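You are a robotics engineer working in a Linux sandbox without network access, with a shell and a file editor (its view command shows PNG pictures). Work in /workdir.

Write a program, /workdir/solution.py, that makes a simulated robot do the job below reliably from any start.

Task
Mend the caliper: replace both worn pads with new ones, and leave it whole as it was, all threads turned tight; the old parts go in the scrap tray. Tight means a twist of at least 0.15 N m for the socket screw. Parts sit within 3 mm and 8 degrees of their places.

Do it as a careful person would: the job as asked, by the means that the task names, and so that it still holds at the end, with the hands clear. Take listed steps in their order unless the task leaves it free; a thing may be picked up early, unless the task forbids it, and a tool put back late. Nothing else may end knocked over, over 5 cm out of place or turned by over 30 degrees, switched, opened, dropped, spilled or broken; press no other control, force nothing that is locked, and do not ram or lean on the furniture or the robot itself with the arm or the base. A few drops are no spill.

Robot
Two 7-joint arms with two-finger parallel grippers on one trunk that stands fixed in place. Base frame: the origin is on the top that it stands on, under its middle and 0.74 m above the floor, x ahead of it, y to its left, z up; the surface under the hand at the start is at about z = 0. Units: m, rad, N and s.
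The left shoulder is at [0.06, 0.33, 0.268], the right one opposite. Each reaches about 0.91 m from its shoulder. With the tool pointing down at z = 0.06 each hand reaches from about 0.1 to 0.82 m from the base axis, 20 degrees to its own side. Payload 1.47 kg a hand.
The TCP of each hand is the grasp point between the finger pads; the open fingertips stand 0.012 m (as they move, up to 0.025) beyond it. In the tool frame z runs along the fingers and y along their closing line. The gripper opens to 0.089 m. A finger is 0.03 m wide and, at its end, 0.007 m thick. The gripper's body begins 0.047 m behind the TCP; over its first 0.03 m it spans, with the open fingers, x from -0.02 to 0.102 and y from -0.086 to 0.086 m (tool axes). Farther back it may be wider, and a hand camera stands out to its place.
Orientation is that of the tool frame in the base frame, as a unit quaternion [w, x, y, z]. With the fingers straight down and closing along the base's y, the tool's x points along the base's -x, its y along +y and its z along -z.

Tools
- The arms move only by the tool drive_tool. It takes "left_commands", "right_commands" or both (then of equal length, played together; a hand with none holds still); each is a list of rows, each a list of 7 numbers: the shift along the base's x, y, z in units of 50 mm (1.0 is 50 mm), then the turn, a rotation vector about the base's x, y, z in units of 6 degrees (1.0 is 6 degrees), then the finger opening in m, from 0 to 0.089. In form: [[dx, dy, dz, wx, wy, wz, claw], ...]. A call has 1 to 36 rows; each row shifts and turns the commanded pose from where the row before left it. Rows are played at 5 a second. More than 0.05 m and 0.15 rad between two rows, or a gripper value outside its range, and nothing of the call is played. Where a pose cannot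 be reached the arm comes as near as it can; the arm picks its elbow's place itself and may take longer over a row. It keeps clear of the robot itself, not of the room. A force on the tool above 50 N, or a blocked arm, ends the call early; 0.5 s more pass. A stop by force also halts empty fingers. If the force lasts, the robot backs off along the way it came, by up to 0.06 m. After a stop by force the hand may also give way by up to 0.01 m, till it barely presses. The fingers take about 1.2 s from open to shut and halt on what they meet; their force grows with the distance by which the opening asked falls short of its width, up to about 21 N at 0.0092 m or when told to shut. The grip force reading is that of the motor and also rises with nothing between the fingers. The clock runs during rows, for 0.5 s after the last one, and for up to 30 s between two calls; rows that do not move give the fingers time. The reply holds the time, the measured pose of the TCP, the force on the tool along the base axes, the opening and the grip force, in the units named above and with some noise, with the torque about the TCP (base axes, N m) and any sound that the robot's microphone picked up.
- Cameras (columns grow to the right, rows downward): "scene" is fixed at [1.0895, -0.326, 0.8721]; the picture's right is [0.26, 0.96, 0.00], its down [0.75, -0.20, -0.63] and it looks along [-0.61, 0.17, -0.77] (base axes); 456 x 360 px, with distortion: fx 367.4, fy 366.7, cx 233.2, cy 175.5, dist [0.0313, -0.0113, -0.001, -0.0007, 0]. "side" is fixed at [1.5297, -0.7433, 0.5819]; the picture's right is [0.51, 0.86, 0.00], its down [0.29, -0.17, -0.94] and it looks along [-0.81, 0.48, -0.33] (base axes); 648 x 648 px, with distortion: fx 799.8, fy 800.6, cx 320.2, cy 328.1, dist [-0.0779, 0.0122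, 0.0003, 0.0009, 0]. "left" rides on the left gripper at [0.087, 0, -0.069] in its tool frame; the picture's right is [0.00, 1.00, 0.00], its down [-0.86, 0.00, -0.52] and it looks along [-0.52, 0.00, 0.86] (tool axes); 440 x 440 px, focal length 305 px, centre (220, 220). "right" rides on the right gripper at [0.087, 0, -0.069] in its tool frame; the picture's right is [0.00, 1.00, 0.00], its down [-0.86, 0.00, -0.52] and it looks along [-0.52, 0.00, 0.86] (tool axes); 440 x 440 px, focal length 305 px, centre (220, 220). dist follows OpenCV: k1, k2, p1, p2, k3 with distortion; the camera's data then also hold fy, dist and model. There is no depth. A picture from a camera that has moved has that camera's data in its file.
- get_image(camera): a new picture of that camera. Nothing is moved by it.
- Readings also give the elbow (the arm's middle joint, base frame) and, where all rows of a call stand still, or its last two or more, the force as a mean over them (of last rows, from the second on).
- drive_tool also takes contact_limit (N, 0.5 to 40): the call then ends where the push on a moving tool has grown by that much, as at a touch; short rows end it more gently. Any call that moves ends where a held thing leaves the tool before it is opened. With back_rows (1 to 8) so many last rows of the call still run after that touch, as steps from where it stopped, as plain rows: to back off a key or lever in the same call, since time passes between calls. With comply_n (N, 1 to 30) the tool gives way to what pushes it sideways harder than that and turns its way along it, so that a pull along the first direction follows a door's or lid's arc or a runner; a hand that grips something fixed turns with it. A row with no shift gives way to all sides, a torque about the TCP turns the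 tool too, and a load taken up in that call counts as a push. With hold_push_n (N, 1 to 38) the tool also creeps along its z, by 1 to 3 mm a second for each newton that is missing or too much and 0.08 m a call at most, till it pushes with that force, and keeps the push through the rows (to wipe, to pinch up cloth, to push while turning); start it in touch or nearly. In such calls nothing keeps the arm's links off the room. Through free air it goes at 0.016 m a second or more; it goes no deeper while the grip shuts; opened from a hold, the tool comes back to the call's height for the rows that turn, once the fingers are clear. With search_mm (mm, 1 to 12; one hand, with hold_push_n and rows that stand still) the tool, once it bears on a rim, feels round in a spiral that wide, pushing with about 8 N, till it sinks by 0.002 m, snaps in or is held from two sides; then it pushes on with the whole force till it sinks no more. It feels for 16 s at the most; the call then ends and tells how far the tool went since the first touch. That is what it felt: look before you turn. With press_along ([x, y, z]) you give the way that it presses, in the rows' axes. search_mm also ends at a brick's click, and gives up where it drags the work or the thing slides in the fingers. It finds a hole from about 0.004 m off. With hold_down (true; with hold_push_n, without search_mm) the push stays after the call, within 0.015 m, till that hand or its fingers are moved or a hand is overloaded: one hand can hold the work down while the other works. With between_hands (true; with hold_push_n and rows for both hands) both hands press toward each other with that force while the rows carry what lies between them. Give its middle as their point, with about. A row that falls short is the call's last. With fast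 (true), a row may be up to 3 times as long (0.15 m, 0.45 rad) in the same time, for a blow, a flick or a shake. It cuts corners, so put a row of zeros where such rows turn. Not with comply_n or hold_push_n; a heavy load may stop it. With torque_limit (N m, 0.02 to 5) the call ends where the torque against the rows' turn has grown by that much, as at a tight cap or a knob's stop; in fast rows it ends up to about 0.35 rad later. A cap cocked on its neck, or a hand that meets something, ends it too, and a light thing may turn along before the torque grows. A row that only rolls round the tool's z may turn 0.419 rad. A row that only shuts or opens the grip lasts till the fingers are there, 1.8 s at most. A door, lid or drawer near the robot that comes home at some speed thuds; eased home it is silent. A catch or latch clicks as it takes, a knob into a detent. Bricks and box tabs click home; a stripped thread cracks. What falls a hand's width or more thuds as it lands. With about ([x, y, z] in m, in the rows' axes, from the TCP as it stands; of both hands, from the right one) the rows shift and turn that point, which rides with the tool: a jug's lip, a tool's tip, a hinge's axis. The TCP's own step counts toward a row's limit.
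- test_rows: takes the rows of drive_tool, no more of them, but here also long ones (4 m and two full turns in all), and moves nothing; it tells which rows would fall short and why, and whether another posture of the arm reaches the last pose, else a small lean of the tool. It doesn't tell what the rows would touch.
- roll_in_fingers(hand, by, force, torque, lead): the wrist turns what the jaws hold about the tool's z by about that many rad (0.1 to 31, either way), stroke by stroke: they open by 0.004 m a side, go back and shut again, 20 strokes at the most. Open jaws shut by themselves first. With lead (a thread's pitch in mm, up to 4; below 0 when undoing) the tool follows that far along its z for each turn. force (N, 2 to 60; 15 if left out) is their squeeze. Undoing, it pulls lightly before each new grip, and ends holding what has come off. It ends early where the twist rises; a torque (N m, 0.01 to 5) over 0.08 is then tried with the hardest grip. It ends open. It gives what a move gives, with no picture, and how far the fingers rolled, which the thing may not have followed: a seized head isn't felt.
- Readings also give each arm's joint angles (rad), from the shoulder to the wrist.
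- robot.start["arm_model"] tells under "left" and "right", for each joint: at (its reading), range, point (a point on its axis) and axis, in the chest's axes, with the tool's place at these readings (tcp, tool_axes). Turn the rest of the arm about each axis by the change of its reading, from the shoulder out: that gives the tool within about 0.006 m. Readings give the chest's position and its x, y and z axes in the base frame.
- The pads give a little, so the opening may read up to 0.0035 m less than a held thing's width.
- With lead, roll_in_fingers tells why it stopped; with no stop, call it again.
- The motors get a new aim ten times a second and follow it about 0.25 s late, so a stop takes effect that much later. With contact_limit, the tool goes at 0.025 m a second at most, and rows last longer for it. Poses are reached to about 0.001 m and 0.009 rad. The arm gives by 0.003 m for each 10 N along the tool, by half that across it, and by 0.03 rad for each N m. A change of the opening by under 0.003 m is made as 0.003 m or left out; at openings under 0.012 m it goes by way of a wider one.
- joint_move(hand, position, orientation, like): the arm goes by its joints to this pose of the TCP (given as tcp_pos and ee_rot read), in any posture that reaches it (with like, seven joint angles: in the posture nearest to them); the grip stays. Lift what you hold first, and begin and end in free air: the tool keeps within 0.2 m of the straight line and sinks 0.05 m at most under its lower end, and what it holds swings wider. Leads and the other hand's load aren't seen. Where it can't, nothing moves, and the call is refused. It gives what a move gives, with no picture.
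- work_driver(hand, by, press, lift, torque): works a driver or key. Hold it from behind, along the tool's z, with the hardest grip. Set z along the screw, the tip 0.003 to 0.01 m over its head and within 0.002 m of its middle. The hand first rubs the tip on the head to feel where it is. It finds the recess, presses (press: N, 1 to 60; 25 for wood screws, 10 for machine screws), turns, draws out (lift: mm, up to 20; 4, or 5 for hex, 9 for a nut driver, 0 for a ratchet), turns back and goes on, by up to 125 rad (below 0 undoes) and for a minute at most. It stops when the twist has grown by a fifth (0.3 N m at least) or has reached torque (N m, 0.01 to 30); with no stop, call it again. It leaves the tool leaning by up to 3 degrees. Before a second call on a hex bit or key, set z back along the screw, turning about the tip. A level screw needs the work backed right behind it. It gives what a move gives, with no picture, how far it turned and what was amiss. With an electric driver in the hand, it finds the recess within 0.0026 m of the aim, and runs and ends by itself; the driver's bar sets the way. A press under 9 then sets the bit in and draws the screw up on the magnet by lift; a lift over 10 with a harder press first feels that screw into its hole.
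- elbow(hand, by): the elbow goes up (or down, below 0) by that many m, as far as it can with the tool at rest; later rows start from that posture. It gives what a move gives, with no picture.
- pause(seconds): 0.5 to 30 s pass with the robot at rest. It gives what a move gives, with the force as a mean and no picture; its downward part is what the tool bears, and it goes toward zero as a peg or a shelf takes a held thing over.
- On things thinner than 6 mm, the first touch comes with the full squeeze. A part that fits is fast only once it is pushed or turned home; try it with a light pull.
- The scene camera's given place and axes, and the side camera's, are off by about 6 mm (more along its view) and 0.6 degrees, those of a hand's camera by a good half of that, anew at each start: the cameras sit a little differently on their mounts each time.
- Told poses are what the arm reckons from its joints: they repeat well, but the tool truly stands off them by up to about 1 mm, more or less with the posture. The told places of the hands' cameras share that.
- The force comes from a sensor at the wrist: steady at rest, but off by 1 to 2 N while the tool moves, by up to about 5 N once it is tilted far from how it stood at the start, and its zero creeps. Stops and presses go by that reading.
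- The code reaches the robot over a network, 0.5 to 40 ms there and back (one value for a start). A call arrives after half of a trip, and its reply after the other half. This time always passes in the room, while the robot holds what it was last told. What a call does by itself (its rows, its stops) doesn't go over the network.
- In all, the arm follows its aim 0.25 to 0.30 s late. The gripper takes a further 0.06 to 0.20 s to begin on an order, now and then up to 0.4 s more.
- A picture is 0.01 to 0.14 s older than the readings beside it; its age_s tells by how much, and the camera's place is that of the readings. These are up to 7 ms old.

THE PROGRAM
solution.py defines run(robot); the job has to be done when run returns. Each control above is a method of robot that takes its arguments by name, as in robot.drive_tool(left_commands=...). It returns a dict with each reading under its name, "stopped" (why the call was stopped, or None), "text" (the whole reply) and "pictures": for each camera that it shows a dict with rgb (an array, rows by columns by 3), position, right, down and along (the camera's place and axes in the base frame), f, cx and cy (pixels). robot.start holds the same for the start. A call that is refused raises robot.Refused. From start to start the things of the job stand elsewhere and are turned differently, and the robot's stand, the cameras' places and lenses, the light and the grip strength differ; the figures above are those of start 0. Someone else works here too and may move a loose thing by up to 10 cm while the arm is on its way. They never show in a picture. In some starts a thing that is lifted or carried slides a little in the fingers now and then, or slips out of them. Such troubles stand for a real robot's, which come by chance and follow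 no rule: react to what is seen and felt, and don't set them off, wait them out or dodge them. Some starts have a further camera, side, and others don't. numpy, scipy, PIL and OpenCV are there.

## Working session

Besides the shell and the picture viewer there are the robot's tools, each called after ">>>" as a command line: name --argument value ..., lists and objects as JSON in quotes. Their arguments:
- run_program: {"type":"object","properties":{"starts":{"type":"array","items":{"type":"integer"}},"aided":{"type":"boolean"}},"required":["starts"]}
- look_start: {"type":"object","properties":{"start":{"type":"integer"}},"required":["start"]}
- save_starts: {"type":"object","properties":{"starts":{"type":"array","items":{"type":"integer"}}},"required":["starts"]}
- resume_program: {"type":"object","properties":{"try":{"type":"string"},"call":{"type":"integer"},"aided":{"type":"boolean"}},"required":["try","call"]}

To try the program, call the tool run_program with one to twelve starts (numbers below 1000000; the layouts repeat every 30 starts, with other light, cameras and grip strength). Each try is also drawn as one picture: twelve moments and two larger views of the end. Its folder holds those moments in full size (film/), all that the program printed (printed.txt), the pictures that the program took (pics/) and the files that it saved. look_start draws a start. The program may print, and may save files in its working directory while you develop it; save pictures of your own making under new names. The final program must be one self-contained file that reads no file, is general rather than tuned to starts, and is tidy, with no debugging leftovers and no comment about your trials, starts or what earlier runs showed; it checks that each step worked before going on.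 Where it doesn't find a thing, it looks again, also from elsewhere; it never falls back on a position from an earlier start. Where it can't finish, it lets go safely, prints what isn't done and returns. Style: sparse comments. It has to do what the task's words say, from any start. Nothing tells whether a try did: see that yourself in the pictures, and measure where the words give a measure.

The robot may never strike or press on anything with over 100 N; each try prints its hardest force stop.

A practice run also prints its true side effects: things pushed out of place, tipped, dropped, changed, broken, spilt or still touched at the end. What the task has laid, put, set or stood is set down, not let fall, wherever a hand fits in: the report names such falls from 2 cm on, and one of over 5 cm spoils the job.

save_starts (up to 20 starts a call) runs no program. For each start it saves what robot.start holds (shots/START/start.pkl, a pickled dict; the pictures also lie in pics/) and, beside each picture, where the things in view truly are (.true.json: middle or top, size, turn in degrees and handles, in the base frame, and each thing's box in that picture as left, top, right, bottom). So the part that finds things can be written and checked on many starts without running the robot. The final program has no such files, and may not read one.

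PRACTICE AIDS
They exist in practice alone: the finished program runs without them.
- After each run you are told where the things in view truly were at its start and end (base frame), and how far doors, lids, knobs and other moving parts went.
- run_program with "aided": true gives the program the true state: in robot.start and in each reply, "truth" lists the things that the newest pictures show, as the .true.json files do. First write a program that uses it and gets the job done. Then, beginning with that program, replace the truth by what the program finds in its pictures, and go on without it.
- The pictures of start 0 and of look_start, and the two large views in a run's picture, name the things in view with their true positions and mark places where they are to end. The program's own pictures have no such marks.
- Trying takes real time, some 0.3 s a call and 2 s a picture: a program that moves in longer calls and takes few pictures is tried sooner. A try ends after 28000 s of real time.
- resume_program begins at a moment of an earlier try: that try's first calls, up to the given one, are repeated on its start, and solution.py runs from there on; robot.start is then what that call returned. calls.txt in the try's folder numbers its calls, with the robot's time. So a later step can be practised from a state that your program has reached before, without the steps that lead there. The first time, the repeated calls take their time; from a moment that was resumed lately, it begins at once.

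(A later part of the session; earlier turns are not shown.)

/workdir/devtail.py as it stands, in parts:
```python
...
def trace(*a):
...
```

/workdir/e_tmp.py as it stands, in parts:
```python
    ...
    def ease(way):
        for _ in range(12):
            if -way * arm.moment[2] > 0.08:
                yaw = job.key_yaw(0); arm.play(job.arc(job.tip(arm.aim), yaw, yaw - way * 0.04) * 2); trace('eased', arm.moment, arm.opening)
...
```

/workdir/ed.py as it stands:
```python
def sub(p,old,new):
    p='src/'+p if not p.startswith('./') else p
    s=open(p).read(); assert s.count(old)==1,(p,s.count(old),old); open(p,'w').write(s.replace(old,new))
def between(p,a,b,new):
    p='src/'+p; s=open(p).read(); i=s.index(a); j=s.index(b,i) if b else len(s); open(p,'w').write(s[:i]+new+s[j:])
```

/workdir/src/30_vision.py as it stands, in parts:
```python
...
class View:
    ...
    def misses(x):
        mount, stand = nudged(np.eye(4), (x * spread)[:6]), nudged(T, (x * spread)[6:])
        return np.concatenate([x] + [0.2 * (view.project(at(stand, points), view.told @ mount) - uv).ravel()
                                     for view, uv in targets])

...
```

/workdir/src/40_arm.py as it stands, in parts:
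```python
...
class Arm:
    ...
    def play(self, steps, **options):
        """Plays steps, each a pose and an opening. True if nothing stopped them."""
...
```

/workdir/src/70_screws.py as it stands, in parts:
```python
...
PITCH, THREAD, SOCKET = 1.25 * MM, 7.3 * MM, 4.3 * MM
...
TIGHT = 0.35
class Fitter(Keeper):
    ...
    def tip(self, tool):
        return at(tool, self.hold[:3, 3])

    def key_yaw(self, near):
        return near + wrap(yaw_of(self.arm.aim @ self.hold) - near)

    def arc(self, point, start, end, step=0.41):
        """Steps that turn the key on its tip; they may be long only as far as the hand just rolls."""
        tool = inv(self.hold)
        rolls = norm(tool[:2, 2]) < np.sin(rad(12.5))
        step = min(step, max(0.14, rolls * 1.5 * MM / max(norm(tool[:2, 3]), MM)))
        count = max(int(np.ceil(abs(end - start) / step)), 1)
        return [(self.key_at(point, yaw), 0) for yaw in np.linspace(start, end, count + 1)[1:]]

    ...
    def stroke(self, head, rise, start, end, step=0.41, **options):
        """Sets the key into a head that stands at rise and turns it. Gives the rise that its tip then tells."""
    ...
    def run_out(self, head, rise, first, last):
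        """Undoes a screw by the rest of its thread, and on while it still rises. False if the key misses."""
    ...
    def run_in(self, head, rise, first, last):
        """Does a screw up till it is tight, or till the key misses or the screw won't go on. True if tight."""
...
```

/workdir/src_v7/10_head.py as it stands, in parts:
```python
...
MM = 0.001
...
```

```bash
cd /workdir && cat src/70_screws.py && cat src/80_job.py
```

```text
# ---------------------------------------------------------------- screws

PITCH, THREAD, SOCKET = 1.25 * MM, 7.3 * MM, 4.3 * MM
HEAD_TOP, BAR_TOP = 0.128, 0.1285
TIGHT = 0.35


class Fitter(Keeper):
    """Turns the screws with the key, stroke by stroke, and follows them by the depth of its tip."""

    def head(self, end):
        """The top of a screw's head when it is home."""
        return at(self.things['caliper'].pose, (0, end * 0.058, HEAD_TOP))

    def sweep(self, head, hold):
        """The widest range of the key's yaw, in whole sixths of a turn, that the arm can follow over a head."""
        step, good = rad(5), []
        for yaw in np.arange(72) * step:
            postures = [self.arm.posture(flat(*head[:2], yaw, head[2] + h) @ inv(hold), roll=2.73) for h in (0, 0.03)]
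            good.append(all(p is not None for p in postures) and self.room(postures[:1], 0.018) > 0.008)
        count, first = max((len(list(itertools.takewhile(bool, good[k:] + good[:k]))), k) for k in range(72))
        middle, half = (first + (count - 1) / 2) * step, np.clip((count - 1) // 12, 0, 5) * np.pi / 6
        return middle - half, middle + half

    def take_key(self):
        if self.held:
            return
        key, heads = self.things['key'], [self.head(end) for end in (-1, 1)]
        choice = []
        for grip in sorted(GRIPS[KEY], key=lambda grip: grip.cost):
            if all(grip.cost <= other.cost for other in choice) and self.reaches(key.pose @ grip.tool, grip) is not None:
                span = min(np.ptp(self.sweep(head, inv(grip.tool))) for head in heads)
                choice += [grip._replace(cost=grip.cost + max(4 - span, 0))] * int(span > 1)
        if not choice:
            raise Trouble('the key cannot be worked on the screws')
        self.take(key, lambda: [(0, key.pose)], choice)

    def return_key(self, square=False):
        """Puts the key into its holder; if square, turned as it stood at first."""
        key, holder = self.things['key'], self.things['holder']
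        for _ in range(4):
            if key.base is holder and not (square and abs(key.pose[:3, 0] @ holder.pose[:3, 0]) > 0.35):
                return
            if not self.held:
                self.take(key, lambda: self.homes(key)[holder])
            self.bring_home(key)
            if not key.base:
                break
        raise Trouble('the key is not back in its holder')

    def key_at(self, point, yaw):
        return flat(*point[:2], yaw, point[2]) @ inv(self.hold)

    def tip(self, tool):
        return at(tool, self.hold[:3, 3])

    def key_yaw(self, near):
        return near + wrap(yaw_of(self.arm.aim @ self.hold) - near)

    def arc(self, point, start, end, step=0.41):
        """Steps that turn the key on its tip; they may be long only as far as the hand just rolls."""
        tool = inv(self.hold)
        rolls = norm(tool[:2, 2]) < np.sin(rad(12.5))
        step = min(step, max(0.14, rolls * 1.5 * MM / max(norm(tool[:2, 3]), MM)))
        count = max(int(np.ceil(abs(end - start) / step)), 1)
        return [(self.key_at(point, yaw), 0) for yaw in np.linspace(start, end, count + 1)[1:]]

    def press(self, steps, **options):
        """Plays steps while the key is pushed down."""
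        arm = self.arm
        done = arm.play(steps, hold_push_n=5, press_along=[0, 0, -1], **options)
        arm.aim = raised(arm.aim, arm.pose[2, 3] - arm.aim[2, 3] - done * 1.5 * MM)
        self.check_hold()

    def hop(self, point, height):
        """Lifts the key's tip to height and takes it over to point."""
        arm = self.arm
        way = [arm.aim, raised(arm.aim, max(height - self.tip(arm.aim)[2], 0))]
        way += [self.key_at(np.r_[point[:2], z], self.key_yaw(0)) for z in (height, point[2])]
        arm.play([step for A, B in zip(way, way[1:]) for step in arm.leg(A, B) + [(B, 0)]])
        self.check_move()

    def feel(self, point, gap):
        """Touches down on a point from gap above it. Gives how much higher the tip came to rest."""
        arm = self.arm
        self.hop(point + Z * gap, HEAD_TOP + 0.017)
        arm.settle(arm.aim, self.hold[:3, 3], MM)
        free = arm.force[2]
        for rows in (8, 5, 5):
            self.press([(arm.aim, 0)] * rows)
            trace('felt', self.tip(arm.pose)[2] - point[2], arm.force, free)
            if arm.force[2] > free + 1.7:
                break
        return self.tip(arm.pose)[2] - point[2]

    def feel_screw(self, end, bearing):
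        """Feels the key's length on the bar and then the rim of a screw's head. Gives how far that stands out."""
        arm, caliper = self.arm, self.things['caliper']
        longer = self.feel(at(caliper.pose, (0, end * 0.026, BAR_TOP)), 0.005)
        self.hold = inv(arm.pose) @ raised(arm.pose @ self.hold, -longer)
        return self.feel(self.head(end) - turn(Z * bearing) @ caliper.pose[:3, 1] * end * 0.0047, THREAD + 0.006)

    def show_key(self, end, way):
        """Takes the key over the caliper, to where its tip shows against the bare bench. False if there is no way."""
        arm, caliper = self.arm, self.things['caliper']
        over_bar = at(caliper.pose, (0, end * 0.026, BAR_TOP + 0.03))
        spots = at(caliper.pose, sorted(grid(X, Y, 0.12, 0.02), key=norm) + np.array([0, end * 0.01, BAR_TOP + 0.022]))
        for yaw in np.linspace(*self.sweep(self.head(end), self.hold)[::way], 20):
            eye = (self.key_at(np.zeros(3), yaw) @ CAMERA_IN_TOOL)[:3, 3]
            for spot in spots if arm.posture(self.key_at(over_bar, yaw), roll=2.75) is not None else ():
                behind = spot - eye * spot[2] / eye[2] + grid(X, Y, 0.02, 0.02)
                bare = not hidden(spot + eye, behind, placed(caliper.pose, CALIPER.boxes)).any()
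                route = bare and self.route(self.key_at(spot, yaw), arm.opening)
                if route:
                    self.travel(self.key_at(spot, yaw), route=route)
                    return True
        return False

    def ready_key(self, end, way):
        """Sights the key and the caliper, and gives the key's sweep. Grips the key anew if it has slid far."""
        for _ in range(8):
            self.take_key()
            if self.show_key(end, way):
                view = self.arm.view()
                self.gauge(view)
                self.locate(self.things['caliper'], view)
                slide = gap_between(inv(self.grasp.tool), self.hold)
                first, last = self.sweep(self.head(end), self.hold)
                if -0.009 < slide[2] < 0.013 and abs(slide[4]) < 0.08 and first < last:
                    return first, last
            self.return_key()
        raise Trouble('the key does not stay put in the fingers')

    def draw_key(self, height):
        """Draws the key up till its tip is at height, working it loose if it binds."""
        arm = self.arm
        for wiggle in (0.05, -0.1, 0.1, -0.1, 0.1, 0):
            free = arm.move(raised(arm.aim, max(height - self.tip(arm.aim)[2], 0)), 0.004, contact_limit=10)
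            self.check_hold()
            if free and self.tip(arm.pose)[2] > height - 1.5 * MM:
                return
            trace('BINDS', free, arm.force, arm.moment, self.tip(arm.pose)[2] - height)
            arm.aim = raised(arm.aim, arm.pose[2, 3] - arm.aim[2, 3])
            if not free:
                arm.play(self.arc(self.tip(arm.aim) - Z * MM, self.key_yaw(0), self.key_yaw(0) + wiggle) * 2)
        raise Trouble('the key is stuck in a screw')

    def stroke(self, head, rise, start, end, step=0.41, **options):
        """Sets the key into a head that stands at rise and turns it. Gives the rise that its tip then tells."""
        arm = self.arm
        over = head + Z * (rise + 0.0035)
        self.draw_key(max(over[2], self.tip(arm.pose)[2] + 0.003))
        trace('  drawn', (self.tip(arm.pose) - head) * 1000, arm.force)
        back = self.arc(self.tip(arm.aim), self.key_yaw((start + end) / 2), start)
        arm.play(back + arm.leg(back[-1][0], self.key_at(over, start)))
        self.check_move()
        arm.settle(arm.aim, self.hold[:3, 3], 0.7 * MM)
        trace('  poised', (self.tip(arm.pose) - over) * 1000, arm.force, arm.moment)
        self.press([(arm.aim, 0)] * 3 + self.arc(over, start, end, step), **options)
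        trace('stroke', (self.tip(arm.pose) - head) * 1000 + [0, 0, 4.3], arm.force, arm.moment, arm.joints[[2, 6]], arm.stopped)
        return self.tip(arm.pose)[2] - head[2] + SOCKET

    def tighten(self, head, end):
        """Goes on turning a seated screw in small steps. True once the twist is well over what is asked."""
        arm = self.arm
        yaw, twist = self.key_yaw(end + 2.6), 0
        while twist < TIGHT and yaw > end - 0.1:
            steps = self.arc(np.r_[head[:2], self.tip(arm.aim)[2]], yaw, yaw - 0.1, 0.05)
            self.press(steps + steps[-1:] * 2)
            twist, yaw = arm.moment[2], yaw - 0.1
            trace('tighten', twist, self.tip(arm.pose)[2] - head[2] + SOCKET)
        for _ in range(8):
            if arm.moment[2] > 0.08:
                arm.play(self.arc(self.tip(arm.aim), yaw, yaw + 0.04) * 2)
                yaw += 0.04
                trace('eased', arm.moment)
        return twist >= TIGHT

    def run_out(self, head, rise, first, last):
        """Undoes a screw by the rest of its thread, and on while it still rises. False if the key misses."""
        gain = (last - first) / (2 * np.pi) * PITCH
        left, risen = THREAD - rise + PITCH, 0
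        while left > 0 or risen > 0.75 * gain or rise < THREAD - 0.002:
            told = self.stroke(head, rise, first, last)
            if not -0.0028 < told - rise < gain + 0.0024 or left < -3 * PITCH:
                return False
            told = np.clip(told, rise, min(rise + gain + 0.5 * MM, THREAD))
            left, risen, rise = left - gain, told - rise, told
        return True

    def run_in(self, head, rise, first, last):
        """Does a screw up till it is tight, or till the key misses or the screw won't go on. True if tight."""
        gain, idle = (first - last) / (2 * np.pi) * PITCH, 0
        while idle < 2 * PITCH:
            near = rise - idle < gain + 0.6 * MM
            told = self.stroke(head, rise, first, last, 0.14 if near else 0.41, torque_limit=0.15)
            if not -0.002 - gain < told - rise < 0.0027:
                break
            idle, rise = (0, told) if told < rise - 0.3 * MM else (idle + gain, rise)
            if self.arm.stopped and (rise - idle > 0.002 or self.tighten(head, last)):
                return rise - idle <= 0.002
        return False

    def work_screw(self, end, undo):
        """Turns a screw out till it is free of its thread, or in till it is tight."""
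        way, run = (1, self.run_out) if undo else (-1, self.run_in)
        done, best, fumbles = False, -np.inf, 0
        while fumbles < len(FUMBLES) - 1:
            first, last = self.ready_key(end, -way if done else way)[::way]
            rise = self.feel_screw(end, 0.5 * fumbles)
            if not -0.002 < rise < THREAD + 0.003:
                fumbles += 3
                continue
            best, fumbles = (way * rise, 0) if way * rise > best + 0.5 * MM else (best, fumbles + 1)
            if done and (rise > THREAD + (-0.8 if fumbles else 0.3) * MM if undo else rise < 0.9 * MM):
                return self.draw_key(HEAD_TOP + 0.025)
            done = run(self.head(end) + FUMBLES[fumbles] * 1.3, rise, first, last)
            self.draw_key(HEAD_TOP + 0.023)
            if fumbles % 4 == 3 and not done:
                self.return_key()
        self.draw_key(HEAD_TOP + 0.025)
        raise Unturned('a screw could not be turned ' + ('out' if undo else 'tight'))

# ---------------------------------------------------------------- the job

class Job(Fitter):
    def prepare(self):
        self.things, self.near = {}, []
        self.find_caliper()
        self.find_leaflet()
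        self.calibrate()
        caliper = self.things['caliper']
        self.add('bar', BAR, BAR_SEAT, caliper)
        _, holder, rack = (self.find(name) for name in ('tray', 'holder', 'rack'))
        rack.shape, holder.shape = RACK, HOLDER
        self.add('key', KEY, KEY_IN_HOLDER, holder)
        for k in (0, 1):
            self.add(f'new pad {k + 1}', NEW_PAD, PADS_IN_RACK[k], rack)
            self.add(f'worn pad {k + 1}', WORN_PAD, PAD_SEATS[k], caliper)
            self.add(f'spring {k + 1}', SPRING, SPRING_SEATS[k], caliper)

    def set_aside(self, name):
        part = self.things[name]
        if part.base or part.pose[2, 3] > 0.01:
            self.put(None, self.take(part, lambda: self.free_places(part)), 0.02, 0.008)

    def take_off_bar(self):
        try:
            self.set_aside('bar')
        except Stuck:
            for end in (-1, 1):
                self.work_screw(end, True)
            raise

    def scrap(self, name):
        pad, tray = self.things[name], self.things['tray']
        if pad.base is tray:
            return
        place = self.take(pad, lambda: self.tray_places((56, 46, 36, 20)), [g for g in PAD_GRIPS if g.width > 0.02])
        self.put(tray, inv(tray.pose) @ place, 0.045, 0.03)
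        foot = pad.pose[:3, 3] * [1, 1, 0] + Z * 0.009
        pad.pose = pose(foot, turn(np.cross(pad.pose[:3, 2], -Z) * np.arcsin(pad.pose[2, 2])) @ pad.pose[:3, :3])
        view = self.look(tray.pose[:3, 3], 0.33)
        if view and self.locate(tray, view):
            self.lose(pad, 'may have missed the tray')

    def fit(self, name, seats, entry, slack=3.5 * MM):
        """Puts a part into one of the seats, which are given in the caliper's frame."""
        part, caliper = self.things[name], self.things['caliper']
        for tries_left in range(3, -1, -1):
            if part.base is caliper:
                misses = [gap_between(caliper.pose @ seat, part.pose) for seat in seats]
                trace('fitted', name, min(misses, key=norm))
                if any(norm(miss[:3]) < 2.6 * MM and norm(miss[3:]) < rad(6) for miss in misses):
                    return
            if tries_left:
                place = self.take(part, lambda: [(0, caliper.pose @ seat) for seat in seats])
                seat = min(seats, key=lambda seat: norm(gap_between(caliper.pose @ seat, place)))
                self.put(caliper, seat, entry, slack)
        raise Trouble(f'the {name} does not sit right')

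    def fit_pad(self, k):
        pad = self.things[f'new pad {k + 1}']
        self.fit(pad.name, self.pad_seats(pad, self.things['caliper'], NEW_PAD_SEATS), 0.054)

    def fit_spring(self, k):
        caliper = self.things['caliper']
        pad = min((inv(caliper.pose) @ t.pose for t in self.things.values() if t.shape is NEW_PAD),
                  key=lambda T: norm(T[:3, 3] - SPRING_SEATS[k][:3, 3]))
        x, y, _ = at(pad, Z * 0.06)
        seat = SPRING_SEATS[k].copy()
        seat[:2, 3] = x, (y + seat[1, 3]) / 2
        self.fit(f'spring {k + 1}', [seat, seat @ spin(Z * np.pi)], 0.022)

    def fit_screw(self, k):
        """Looks for a screw in its hole in the bar, and puts it there if it is not."""
        name, caliper = f'screw {k + 1}', self.things['caliper']
        if name not in self.things:
            self.add(name, SCREW, SCREW_SEATS[k], caliper)
        screw = self.things[name]
        view = screw.base and self.look(screw.pose[:3, 3], 0.2)
        if view:
            screw.pose, share = sight(SCREW, screw.pose, view, spread_of(4, 4, 1, 1, 1, 1), self.boxes(screw))
            trace('screw', share, gap_between(caliper.pose @ SCREW_SEATS[k], screw.pose))
            if share < 0.4:
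                self.lose(screw, 'is not in the bar')
        self.fit(name, yawed(SCREW_SEATS[k], np.arange(0, 360, 10)), 0.02)

    def do_up(self, k):
        try:
            self.work_screw(2 * k - 1, False)
        except Unturned:
            self.return_key()
            self.fit_screw(k)
            raise

    def steps(self):
        both = (0, 1)
        return ([(f'undo screw {k + 1}', partial(self.work_screw, 2 * k - 1, True)) for k in both]
                + [('put the key down', self.return_key), ('take off the bar', self.take_off_bar)]
                + [(f'take off spring {k + 1}', partial(self.set_aside, f'spring {k + 1}')) for k in both]
                + [(f'scrap worn pad {k + 1}', partial(self.scrap, f'worn pad {k + 1}')) for k in both]
                + [(f'fit new pad {k + 1}', partial(self.fit_pad, k)) for k in both]
                + [(f'fit spring {k + 1}', partial(self.fit_spring, k)) for k in both]
                + [('fit the bar', partial(self.fit, 'bar', [BAR_SEAT, BAR_SEAT @ spin(Z * np.pi)], 0.02, 0.005))]
                + [(f'tighten screw {k + 1}', partial(self.do_up, k)) for k in both]
                + [('put the key back', partial(self.return_key, True))])

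    def attempt(self, step):
        """Does a step. Where it fails, puts things in order and tries again."""
        troubles = []
        while True:
            try:
                if troubles and 'key' in self.things:
                    self.recover()
                return step()
            except (Trouble, self.robot.Refused) as trouble:
                troubles.append(str(trouble))
                trace('TROUBLE', trouble)
                if len(troubles) > 11 or troubles.count(troubles[-1]) > 4:
                    raise

    def withdraw(self):
        """Sets down what the hand still holds and takes the hand up, clear of the work."""
        arm = self.arm
        with suppress(Trouble, self.robot.Refused):
            if self.held:
                self.rise(0.2, 0.01)
                self.bring_home(self.held)
        if self.held:
            arm.move(raised(arm.aim, -arm.aim[2, 3]), 0.01, contact_limit=5)
            arm.grip(self.grasp.claw)
        arm.move(raised(arm.aim, max(0.24 - arm.aim[2, 3], 0)), 0.02)


def run(robot):
    job = Job(robot)
    steps = [('find the things', job.prepare)] + job.steps()
    for k, (_, step) in enumerate(steps):
        try:
            job.attempt(step)
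        except (Trouble, robot.Refused) as trouble:
            print(f'Stopped: {trouble}. Not done: {", ".join(name for name, _ in steps[k:])}.')
            break
    else:
        print('Both pads are replaced and both screws are tight.')
    job.withdraw()
```

```bash
cd /workdir && cat src/10_head.py src/40_arm.py && cat e11.py && cat build.py e4.py ed.py
```

```text
"""Replaces both brake pads of a caliper: screws, bar, springs and pads out, then all back in."""
import copy
import itertools
from collections import namedtuple
from contextlib import suppress
from functools import cache, cached_property, partial

import cv2
import numpy as np
from scipy.optimize import least_squares
from scipy.spatial.transform import Rotation

X, Y, Z = np.eye(3)
MM = 0.001
rad = np.radians
norm = np.linalg.norm


# ---------------------------------------------------------------- poses

def turn(vector):
    return cv2.Rodrigues(np.asarray(vector, float))[0]


def turn_of(R):
    return cv2.Rodrigues(np.ascontiguousarray(R[:3, :3]))[0].ravel()


def pose(p=(0, 0, 0), R=None):
    T = np.eye(4)
    T[:3, 3] = p
    if R is not None:
        T[:3, :3] = R
    return T


def spin(vector):
    return pose(R=turn(vector))


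def flat(x, y, yaw, z=0.0):
    return pose((x, y, z), turn(Z * yaw))


def inv(T):
    return pose(-T[:3, :3].T @ T[:3, 3], T[:3, :3].T)


def at(T, points):
    return np.asarray(points, float) @ T[:3, :3].T + T[:3, 3]


def yaw_of(T):
    return np.arctan2(T[1, 0], T[0, 0])


def wrap(angle):
    return (angle + np.pi) % (2 * np.pi) - np.pi


def nudged(T, twist):
    """T shifted by twist[:3] and turned by twist[3:] about its own origin, in the outer axes."""
    return pose(T[:3, 3] + twist[:3], turn(twist[3:]) @ T[:3, :3])


def gap_between(A, B):
    return np.r_[B[:3, 3] - A[:3, 3], turn_of(B[:3, :3] @ A[:3, :3].T)]


def raised(T, height):
    return pose(Z * height) @ T


def upright(T):
    return T[2, 2] > np.cos(rad(12))


DOWN = np.diag([-1.0, 1.0, -1.0, 1.0])
CORNERS = np.array(list(itertools.product((-1, 1), repeat=3)))


def box(x0, x1, y0, y1, z0, z1):
    """A box from its bounds in mm, as (pose of its middle, half sizes)."""
    lo, hi = np.array([x0, y0, z0]) * MM, np.array([x1, y1, z1]) * MM
    return pose((lo + hi) / 2), np.abs(hi - lo) / 2


def placed(T, boxes):
    return [(T @ B, half) for B, half in boxes]


def grown(boxes, margin):
    return [(B, half + margin) for B, half in boxes]


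def in_boxes(boxes, points):
    """The points in each box's own frame (box, axis, point), and the boxes' half sizes."""
    frames, halves = (np.array(column) for column in zip(*boxes))
    back = frames[:, :3, :3].transpose(0, 2, 1)
    return back @ np.transpose(points) - back @ frames[:, :3, 3:], halves[..., None]


def clearance(balls, boxes):
    """The least gap between any of the balls (x, y, z, radius) and any of the boxes."""
    points, halves = in_boxes(boxes, balls[:, :3])
    d = np.abs(points) - halves
    return (norm(np.maximum(d, 0), axis=1) + np.minimum(d.max(1), 0) - balls[:, 3]).min()


def hidden(eye, points, boxes):
    """Which points lie behind one of the boxes, seen from eye."""
    local, halves = in_boxes(boxes, np.vstack([eye, points]))
    eye, rays = local[..., :1], local[..., 1:] - local[..., :1] + 1e-12
    halves = np.maximum(halves - 0.6 * MM, 0.1 * MM)
    a, b = (-halves - eye) / rays, (halves - eye) / rays
    near, far = np.minimum(a, b).max(1), np.maximum(a, b).min(1)
    return ((near < far) & (near < 1) & (far > 0)).any(0)


# ---------------------------------------------------------------- the arm

class Trouble(Exception):
    """A step did not work."""


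class Stuck(Trouble):
    """A part does not come out of its place."""


class Unturned(Trouble):
    """A screw does not follow the key."""


OPEN = 0.089
BENCH = box(-500, 1500, -1200, 1200, -100, 0)
TRUNK = [box(-55, 55, -55, 55, 0, 150), box(-70, 25, -25, 25, 150, 500), box(-140, 0, -25, 25, 500, 1000)]
ARM_BASES = [box(-10, 130, 260, 400, 0, 330), box(-10, 130, -400, -260, 0, 330)]
OTHER_ARM = {'right': box(-40, 200, 240, 900, 0, 750), 'left': box(-40, 200, -900, -240, 0, 750)}


def tip_at(opening):
    """How far the fingertips stand beyond the TCP."""
    return np.interp(opening, (0.025, 0.04, 0.06, 0.075, 0.089), (0.0253, 0.0243, 0.0214, 0.0177, 0.0125))


@cache
def hand_balls(opening):
    """Balls that fill the fingers, the gripper's body and the camera, in the tool frame."""
    side, tip = opening / 2 / MM, tip_at(opening) / MM
    finger = [(x, side + 3.3, tip - up, 3.2) for x in (-11.7, -6, 0, 6, 11.7) for up in (3.2, 8, 13)]
    finger += [(x, side + 6, tip - up, 6) for x in (-9, 0, 9) for up in (21, 29, 37)]
    finger += [(x, side + y, tip - up, r) for x in (-6, 6) for y, up, r in ((10, 46, 10), (17, 54, 10), (24, 62, 11))]
    finger += [(0, side / 2 + 32, -60, 20), (0, 25, -85, 32)]
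    body = [(-8, 0, -64, 15), (10, 0, -64, 15), (28, 0, -64, 15),
            (0, 0, -125, 52), (0, 0, -175, 47), (83, 0, -82, 30), (60, 0, -110, 28)]
    return np.array(finger + [(x, -y, z, r) for x, y, z, r in finger] + body) * MM


def finger_boxes(opening):
    side, tip = opening / 2 / MM, tip_at(opening) / MM
    blocks = twinned('y', (-17, 17, side - 1.5, side + 9, tip - 45, tip + 1.5),
                     (-17, 17, side, side + 14, tip - 45, tip - 13), (-18, 18, side - 6, side + 40, -80, tip - 37))
    return [box(*b) for b in blocks]


def balls_at(T, balls):
    return np.c_[at(T, balls[:, :3]), balls[:, 3]]


class Arm:
    """One arm: its readings, its kinematics and its moves."""

    def __init__(self, robot, side):
        self.robot, self.side = robot, side
        model = robot.start['arm_model'][side]
        chest = pose(robot.start['chest position'], np.transpose(robot.start['chest axes']))
        self.zero, self.limits = np.array(model['at']), np.array(model['range'])
        self.points, self.axes = at(chest, model['point']), np.array(model['axis']) @ chest[:3, :3].T
        self.axes /= norm(self.axes, axis=1, keepdims=True)
        self.shoulder = self.points[1]
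        self.mount = np.eye(4)
        self.note(robot.start)
        self.home, self.aim, self.claw = self.pose, self.pose, OPEN

    def note(self, reply):
        def reading(name):
            return np.array(reply[f'{self.side}_{name}'], float)

        self.pose = pose(reading('tcp_pos'), Rotation.from_quat(np.roll(reading('ee_rot'), -1)).as_matrix())
        self.joints, self.opening = reading('joint angles'), float(reading('opening'))
        self.force = reading('mean force' if f'{self.side}_mean force' in reply else 'wrist_force')
        self.moment = reading('moment')
        self.stopped = reply['stopped']
        return reply

    def chain(self, joints):
        """The tool's pose and each joint's point and axis at these angles."""
        T, points, axes = np.eye(4), [], []
        for point, axis, angle in zip(self.points, self.axes, joints - self.zero):
            points.append(T[:3, :3] @ point + T[:3, 3])
            axes.append(T[:3, :3] @ axis)
            R = turn(axis * angle)
            T = T @ pose(point - R @ point, R)
        return T @ self.home, np.array(points), np.array(axes)

    def posture(self, T, seed=None, roll=2.7, pull=0.0):
        """Joint angles for the pose T with room to every limit, or None: those next to seed, or with the elbow up."""
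        wrist = at(T, -0.247 * Z) - self.shoulder
        if norm(wrist) > 0.73:
            return None
        if seed is None:
            heading = np.arctan2(wrist[1], wrist[0]) * self.axes[0, 2]
            for bend in (0.8, -0.9):
                seed = np.array([heading, 2 * norm(wrist) - 0.8, 0, 3.4 - 2.8 * norm(wrist), 0, bend, 0])
                own, _, axes = self.chain(seed)
                seed[6] = yaw_of(inv(own) @ T) * (axes[6] @ own[:3, 2])
                joints = self.posture(T, seed, roll, 0.01)
                if joints is not None:
                    break
            return joints
        joints = np.array(seed, float)
        for _ in range(30):
            own, points, axes = self.chain(joints)
            miss = gap_between(own, T) * [1, 1, 1, 0.3, 0.3, 0.3]
            J = np.vstack([np.cross(axes, own[:3, 3] - points).T, 0.3 * axes.T, pull * np.eye(7)[2]])
            step = np.linalg.solve(J.T @ J + 1e-5 * np.eye(7), J.T @ np.r_[miss, -pull * joints[2]])
            joints += step / max(1, norm(step) / 0.5)
            if norm(step) < 0.005:
                break
        joints[6] = wrap(joints[6])
        lo, hi = self.limits.T + [[0.06], [-0.06]]
        good = norm(miss) < 0.002 and (joints > lo).all() and (joints < hi).all()
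        return joints if good and abs(joints[6]) < roll and joints[3] > 0.7 else None

    def link_balls(self, joints):
        tool, points, axes = self.chain(joints)
        wrist, flange = points[4], at(tool, -0.247 * Z)
        root = wrist - axes[4] * (axes[4] @ (wrist - points[3]))
        bracket = self.shoulder - np.sign(self.shoulder[1]) * axes[1] * 0.085
        out = (points[2] - self.shoulder) * 0.42
        way = [bracket, bracket + out, self.shoulder + out, points[2], points[3], root, wrist, flange]
        radii = (0.05, 0.05, 0.051, 0.078, 0.07, 0.058, 0.066)
        return tool, np.array([np.r_[a + (b - a) * k / 4, r] for a, b, r in zip(way, way[1:], radii) for k in range(5)])

    def jump(self, T, joints):
        """Goes by the joints to the pose T in the given posture."""
        middle = (self.joints + joints) / 2
        if norm(self.chain(middle)[0][:3, 3] - (self.pose + T)[:3, 3] / 2) > 0.17:
            self.jump(self.chain(middle)[0], middle)
            if self.stopped:
                return
        quaternion = np.roll(Rotation.from_matrix(T[:3, :3]).as_quat(), 1)
        try:
            self.note(self.robot.joint_move(hand=self.side, position=T[:3, 3].tolist(),
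                                            orientation=quaternion.tolist(), like=list(map(float, joints))))
            self.aim = self.pose if self.stopped else T
        except self.robot.Refused:
            self.follow([self.chain(between)[0] for between in np.linspace(self.joints, joints, 12)[1:-1]] + [T])

    def follow(self, poses):
        self.play([step for A, B in zip([self.aim] + poses, poses) for step in self.leg(A, B)])

    def play(self, steps, **options):
        """Plays steps, each a pose and an opening. True if nothing stopped them."""
        for first in range(0, len(steps), 36):
            poses, claws = zip(*steps[first:first + 36])
            rows = [(gap_between(A, B) / np.repeat([0.05, rad(6)], 3)).tolist() + [float(claw)]
                    for A, B, claw in zip((self.aim,) + poses, poses, claws)]
            self.note(self.robot.drive_tool(**{f'{self.side}_commands': rows}, **options))
            self.aim, self.claw = poses[-1], claws[-1]
            if self.stopped:
                self.aim = self.pose
                return False
        return True

    def leg(self, A, B, step=0.035, claw=None):
        """Steps on the straight way from A to B."""
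        gap = gap_between(A, B)
        count = int(np.ceil(max(norm(gap[:3]) / step, norm(gap[3:]) / 0.14, 1e-6) - 1e-9))
        return [(nudged(A, gap * k / count), self.claw if claw is None else claw) for k in range(1, count + 1)]

    def roll(self, A, angle, step=0.4):
        """Steps that turn A about the upright through its TCP."""
        count = int(np.ceil(abs(angle) / step))
        return [(nudged(A, np.r_[0, 0, 0, 0, 0, angle * k / count]), self.claw) for k in range(1, count + 1)]

    def move(self, T, step=0.035, claw=None, **options):
        return self.play(self.leg(self.aim, T, step, claw), **options)

    def grip(self, claw):
        return self.play([(self.aim, claw)] * 2)

    def rest(self):
        return self.play([(self.aim, self.claw)] * 3)

    def settle(self, T, point, within):
        """Trims the arm's pose until a point that rides with the tool is where T puts it."""
        for _ in range(4):
            miss = at(T, point) - at(self.pose, point)
            if norm(miss[:2]) < within or norm(miss) > 0.006:
                break
            trace('  settle', miss * 1000)
            self.aim = pose(at(self.pose, point) - at(self.aim, point)) @ self.aim
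            self.play([(T, self.claw)] * 2)

    def view(self):
        picture = self.robot.get_image(camera=self.side)['pictures'][self.side]
        return View(picture, self.mount, placed(self.pose, finger_boxes(self.opening)))
def run(robot):
    job, tag = load_state(Job, robot, BLOB); arm = job.arm; _LAST['n'] = 258
    arm.aim = arm.pose; job.hold = inv(job.grasp.tool)
    job.draw_key(HEAD_TOP + 0.023)
    first, last = job.ready_key(1, 1); rise = job.feel_screw(1, 0); head = job.head(1)
    def ease(way):
        for _ in range(12):
            if -way * arm.moment[2] > 0.08:
                yaw = job.key_yaw(0); arm.play(job.arc(job.tip(arm.aim), yaw, yaw - way * 0.04) * 2); trace('eased', arm.moment, arm.opening)
    job.stroke(head, rise, first, last, 0.14, torque_limit=0.15); trace(arm.opening); arm.rest(); trace(arm.moment); ease(1); arm.view()
    if MODE == 'b':
        for amount in (1.0, 3.0):
            job.stroke(head, rise, first + amount, first, 0.14, torque_limit=0.15); arm.view()
            job.stroke(head, rise, first, last, 0.14, torque_limit=0.15); trace(arm.opening, np.degrees(job.key_yaw(first + 3) - first)); arm.rest(); ease(1); arm.view()
        job.stroke(head, rise, first, last, 0.14, torque_limit=0.15); trace(arm.opening, np.degrees(job.key_yaw(first + 3) - first)); arm.rest(); ease(1); arm.view()
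    job.draw_key(HEAD_TOP + 0.025); job.attempt(job.return_key)
    try: job.set_aside('bar')
    except Trouble as e: trace('TROUBLE', e)
import sys,glob,base64,re
src=''.join(open(f).read() for f in sorted(glob.glob('src/*.py')))
if len(sys.argv)>1 and sys.argv[1]!='final':
    src+=open('devtail.py').read()
    if len(sys.argv)>2: src+='\nBLOB=%r\n'%base64.b64encode(open(sys.argv[2],'rb').read()).decode()
    src+=open(sys.argv[1]).read()
else:
    src=re.sub(r' as trouble:\n(\s*trace\()',r':\n\1',src)
    src=''.join(l for l in src.splitlines(True) if not re.match(r'\s*trace\(',l))
    assert 'trace' not in src
compile(src,'s','exec'); open('solution.py','w').write(src); print(src.count('\n'),'lines')
def run(robot): dev_run(robot)
def sub(p,old,new):
    p='src/'+p if not p.startswith('./') else p
    s=open(p).read(); assert s.count(old)==1,(p,s.count(old),old); open(p,'w').write(s.replace(old,new))
def between(p,a,b,new):
    p='src/'+p; s=open(p).read(); i=s.index(a); j=s.index(b,i) if b else len(s); open(p,'w').write(s[:i]+new+s[j:])
```

```bash
cd /workdir && ls p3*.py 2>/dev/null; grep -n "def ease" src/*.py; cat > p30.py <<'EOF'
from ed import *
f='70_screws.py'
sub(f,'''    def stroke(self, head, rise, start, end, step=0.41, **options):
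        """Sets the key into a head that stands at rise and turns it. Gives the rise that its tip then tells."""
        arm = self.arm
''','''    def stroke(self, head, rise, start, end, step, **options):
        """Sets the key into a head that stands at rise and turns it. Gives the rise that its tip then tells."""
        arm = self.arm
''')
sub(f,'''    def tighten(self, head, end):''','''    def ease(self, way):
        """Turns the key back against the way it was turned, till it no longer twists the screw."""
        arm = self.arm
        for _ in range(8):
            if -way * arm.moment[2] > 0.08:
                arm.play(self.arc(self.tip(arm.aim), self.key_yaw(0), self.key_yaw(0) - way * 0.04) * 2)
                trace('eased', arm.moment)

    def tighten(self, head, end):''')
sub(f,'''        for _ in range(8):
            if arm.moment[2] > 0.08:
                arm.play(self.arc(self.tip(arm.aim), yaw, yaw + 0.04) * 2)
                yaw += 0.04
                trace('eased', arm.moment)
        return twist >= TIGHT
''','''        self.ease(-1)
        return twist >= TIGHT
''')
between(f,'    def run_out(','    def run_in(','''    def run_out(self, head, rise, first, last):
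        """Undoes a screw till it rises no more or catches at the end of its thread. False if the key misses."""
        gain = (last - first) / (2 * np.pi) * PITCH
        left, risen = THREAD - rise + PITCH, 0
        while left > 0 or risen > 0.75 * gain or rise < THREAD - 0.002:
            if min(left - PITCH, THREAD - rise) > gain + MM:
                told = self.stroke(head, rise, first, last, 0.41)
            else:
                told = self.stroke(head, rise, first, last, 0.15, torque_limit=0.15)
                if self.arm.stopped:
                    self.ease(1)
                    return told > THREAD - 0.002
            if not -0.0028 < told - rise < gain + 0.0024 or left < -3 * PITCH:
                return False
            told = np.clip(told, rise, min(rise + gain + 0.5 * MM, THREAD))
            left, risen, rise = left - gain, told - rise, told
        return True

''')
EOF
python3 p30.py && python3 build.py e4.py && cat devtail.py && cat e6.py mk.sh lg.sh t38.py
```

```text
p3.py
1988 lines

# ---- development only
import pickle, base64, traceback, time as _time
np.set_printoptions(precision=4, suppress=True, linewidth=200)
_LAST = {}
def trace(*a):
    out = []
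    for x in a:
        if isinstance(x, np.ndarray) and x.shape == (6,): x = np.round(x * 1000, 1)
        if isinstance(x, (float, np.floating)): x = round(float(x), 4)
        if isinstance(x, str) and x.startswith('stopped in row'): x = x[:70].replace('the force on the tool changed by as m', 'TOUCH')
        out.append(x)
    head = '[%d %.0fs]' % (_LAST.get('n', 0), _LAST.get('t', 0))
    with open('log.txt', 'a') as f: print(head, *out, file=f)
    if str(a[0]) in ('TROUBLE', 'FORCED DROP') and _LAST.get('said') != str(out):
        _LAST['said'] = str(out); print(head, *out)
class Spy:
    def __init__(s, robot, extra=None):
        s._r = robot; s.Refused = robot.Refused; s.start = dict(extra or {}); s.start.update(robot.start)
        if extra: s.start['pictures'] = extra['pictures']
    def __getattr__(s, k):
        f = getattr(s._r, k)
        def g(**kw):
            r = f(**kw); _LAST['n'] = _LAST.get('n', 0) + 1; _LAST['t'] = r.get('t', _LAST.get('t', 0))
            for t in (r.get('truth') or []) if k == 'get_image' else []:
                if 'centre' in t:
                    key = (t['name'], tuple(t['centre']), t.get('yaw'))
                    if key not in _LAST.setdefault('seen', set()):
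                        _LAST['seen'].add(key); _LAST['n'] > 16 and trace('     TRUE', t['name'], t['centre'], t.get('yaw'), t.get('size'))
            ex = [l for l in r['text'].split('\n') if l and not l.startswith(('left_', 'right_', 'chest', 't:', 'stops so far', 'hardest press', 'left joints', 'right joints'))]
            hp = [l for l in r['text'].split('\n') if l.startswith('hardest press')]
            if hp and hp != _LAST.get('hp'): _LAST['hp'] = hp; trace('TROUBLE', 'ARM PRESS', hp[0])
            if ex and k != 'get_image': trace('  <%s>' % k, ' | '.join(ex)[:330].replace('the force on the tool changed by as much as was asked; the commanded pose now lies on the row\'s line, as far along as the tool got', 'TOUCH'))
            return r
        return g
SHAPES = {k: v for k, v in globals().items() if isinstance(v, Shape)}
def save_state(job, tag):
    name = lambda s: next(k for k, v in SHAPES.items() if v is s)
    st = dict(n=_LAST['n'], side=job.arm.side, mount=job.arm.mount, home=job.arm.home, claw=job.arm.claw, aim=job.arm.aim,
              things=[(t.name, name(t.shape), t.pose, t.base and t.base.name) for t in job.things.values()],
              seats={t.name: [(b.name, T) for b, T in t.seats] for t in job.things.values()}, lost=[t.name for t in job.things.values() if t.lost], held=job.held and job.held.name, hold=job.hold, grasp=tuple(getattr(job, 'grasp', ()) or ()), tag=tag,
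              start={k: (v if k != 'pictures' else dict.fromkeys(v)) for k, v in job.robot.start.items() if k in ('arm_model', 'pictures')})
    pickle.dump(st, open('state_%03d.pkl' % _LAST['n'], 'wb')); trace('STATE', tag)
def load_state(cls, robot, blob):
    st = pickle.loads(base64.b64decode(blob)); _LAST['n'] = st['n']
    job = cls(Spy(robot, st['start'])); job.arm = a = [a for a in job.arms if a.side == st['side']][0]
    a.mount, a.home, a.claw, a.aim = st['mount'], st['home'], st['claw'], st['aim']
    for n, s, T, b in st['things']: job.add(n, SHAPES[s], T)
    for n, s, T, b in st['things']: job.things[n].base = b and job.things[b]
    job.held, job.hold = st['held'] and job.things[st['held']], st['hold']
    for t in job.things.values():
        t.seats = [(job.things[b], T) for b, T in st['seats'][t.name]] if 'seats' in st else [(t.base, inv(t.base.pose) @ t.pose)] if t.base else []
    for n in st.get('lost', ()): job.things[n].lost = True
    if len(st['grasp']) == 5: job.grasp = Grip(*st['grasp'])
    return job, st['tag']

def dev_run(robot, stop=99):
    if 'BLOB' in globals():
        job, tag = load_state(Job, robot, BLOB); first = 0 if isinstance(tag, str) else tag
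    else:
        job = Job(Spy(robot)); job.attempt(job.prepare); first = 0; save_state(job, 0)
        for t in job.things.values(): trace(t.name, t.pose[:3, 3], np.degrees(yaw_of(t.pose)))
    try:
        for k, (name, step) in list(enumerate(job.steps()))[first:stop]:
            trace('=====', k, name); _LAST['step'] = k; job.attempt(step); save_state(job, k + 1)
        job.withdraw(); print('ALL DONE')
    except Exception:
        trace(traceback.format_exc()); print(traceback.format_exc()[-300:]); job.arm.view(); job.fixed_views()
_put = Handler.put
def put(self, base, place, entry, slack):
    k = _LAST.get('step'); arm = self.arm
    if DROPS.get(k):
        frac = DROPS[k].pop(0)
        T = raised(self.tool_for(base.pose @ place if base else place), entry + 0.012)
        A, B, last = self.route(T, arm.opening)
        arm.move(A)
        if B is not None and frac > 0:
            mid = arm.joints + (last - arm.joints) * frac
            arm.jump(arm.chain(mid)[0], mid)
        trace('FORCED DROP', self.held.name, (arm.pose @ self.hold)[:3, 3])
        arm.grip(self.grasp.claw); arm.grip(0); arm.opening = 0
        self.check_hold()
    return _put(self, base, place, entry, slack)
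Handler.put = put
def run(robot): dev_run(robot, STOP)
#!/bin/bash
# mk.sh state.pkl 'DROPS' STOP
( echo "DROPS = $2; STOP = ${3:-99}"; cat e6.py ) > e_tmp.py
if [ "$1" = - ]; then python3 build.py e_tmp.py; else python3 build.py e_tmp.py $1; fi
#!/bin/bash
# condensed log
grep -v -e '> stopped.*TOUCH' -e '   drawn' -e 'TRUE \(leaflet\|brake cal\|pad holder\|scrap tray\|key holder\)' $(ls runs/$1/log.txt runs/$1/printed.txt 2>/dev/null | head -1) | sed -E 's/ \[0\.[0-9]+, 0\.[0-9]+, 0\.[0-9]+\]$//; s/stopped in row [0-9]+ \(\w+ hand\): TOUCHu/T/; s/  +/ /g' | cut -c1-${2:-170}
import glob,re,sys
for f in sorted(glob.glob('runs/%s*/log.txt'%sys.argv[1])):
    out=None
    for l in open(f):
        if '=====' in l:
            if out: print(f[14:17],' '.join(out)[:230])
            out=[l.split()[-3][:4]+l.split()[-1]] if 'screw' in l else None
        if out is None: continue
        if '] stroke' in l: out.append('%.1f'%float(re.findall(r'[-\d.]+',l.split('stroke')[1].split(']')[0])[2])+('!' if 'stopped' in l else ''))
        if '] felt' in l: out.append('f%.1f'%(1000*float(l.split()[3])))
        if 'gripped' in l: out.append('G')
        if 'TROUBLE' in l: out.append('TR')
    if out: print(f[14:17],' '.join(out)[:230])
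```

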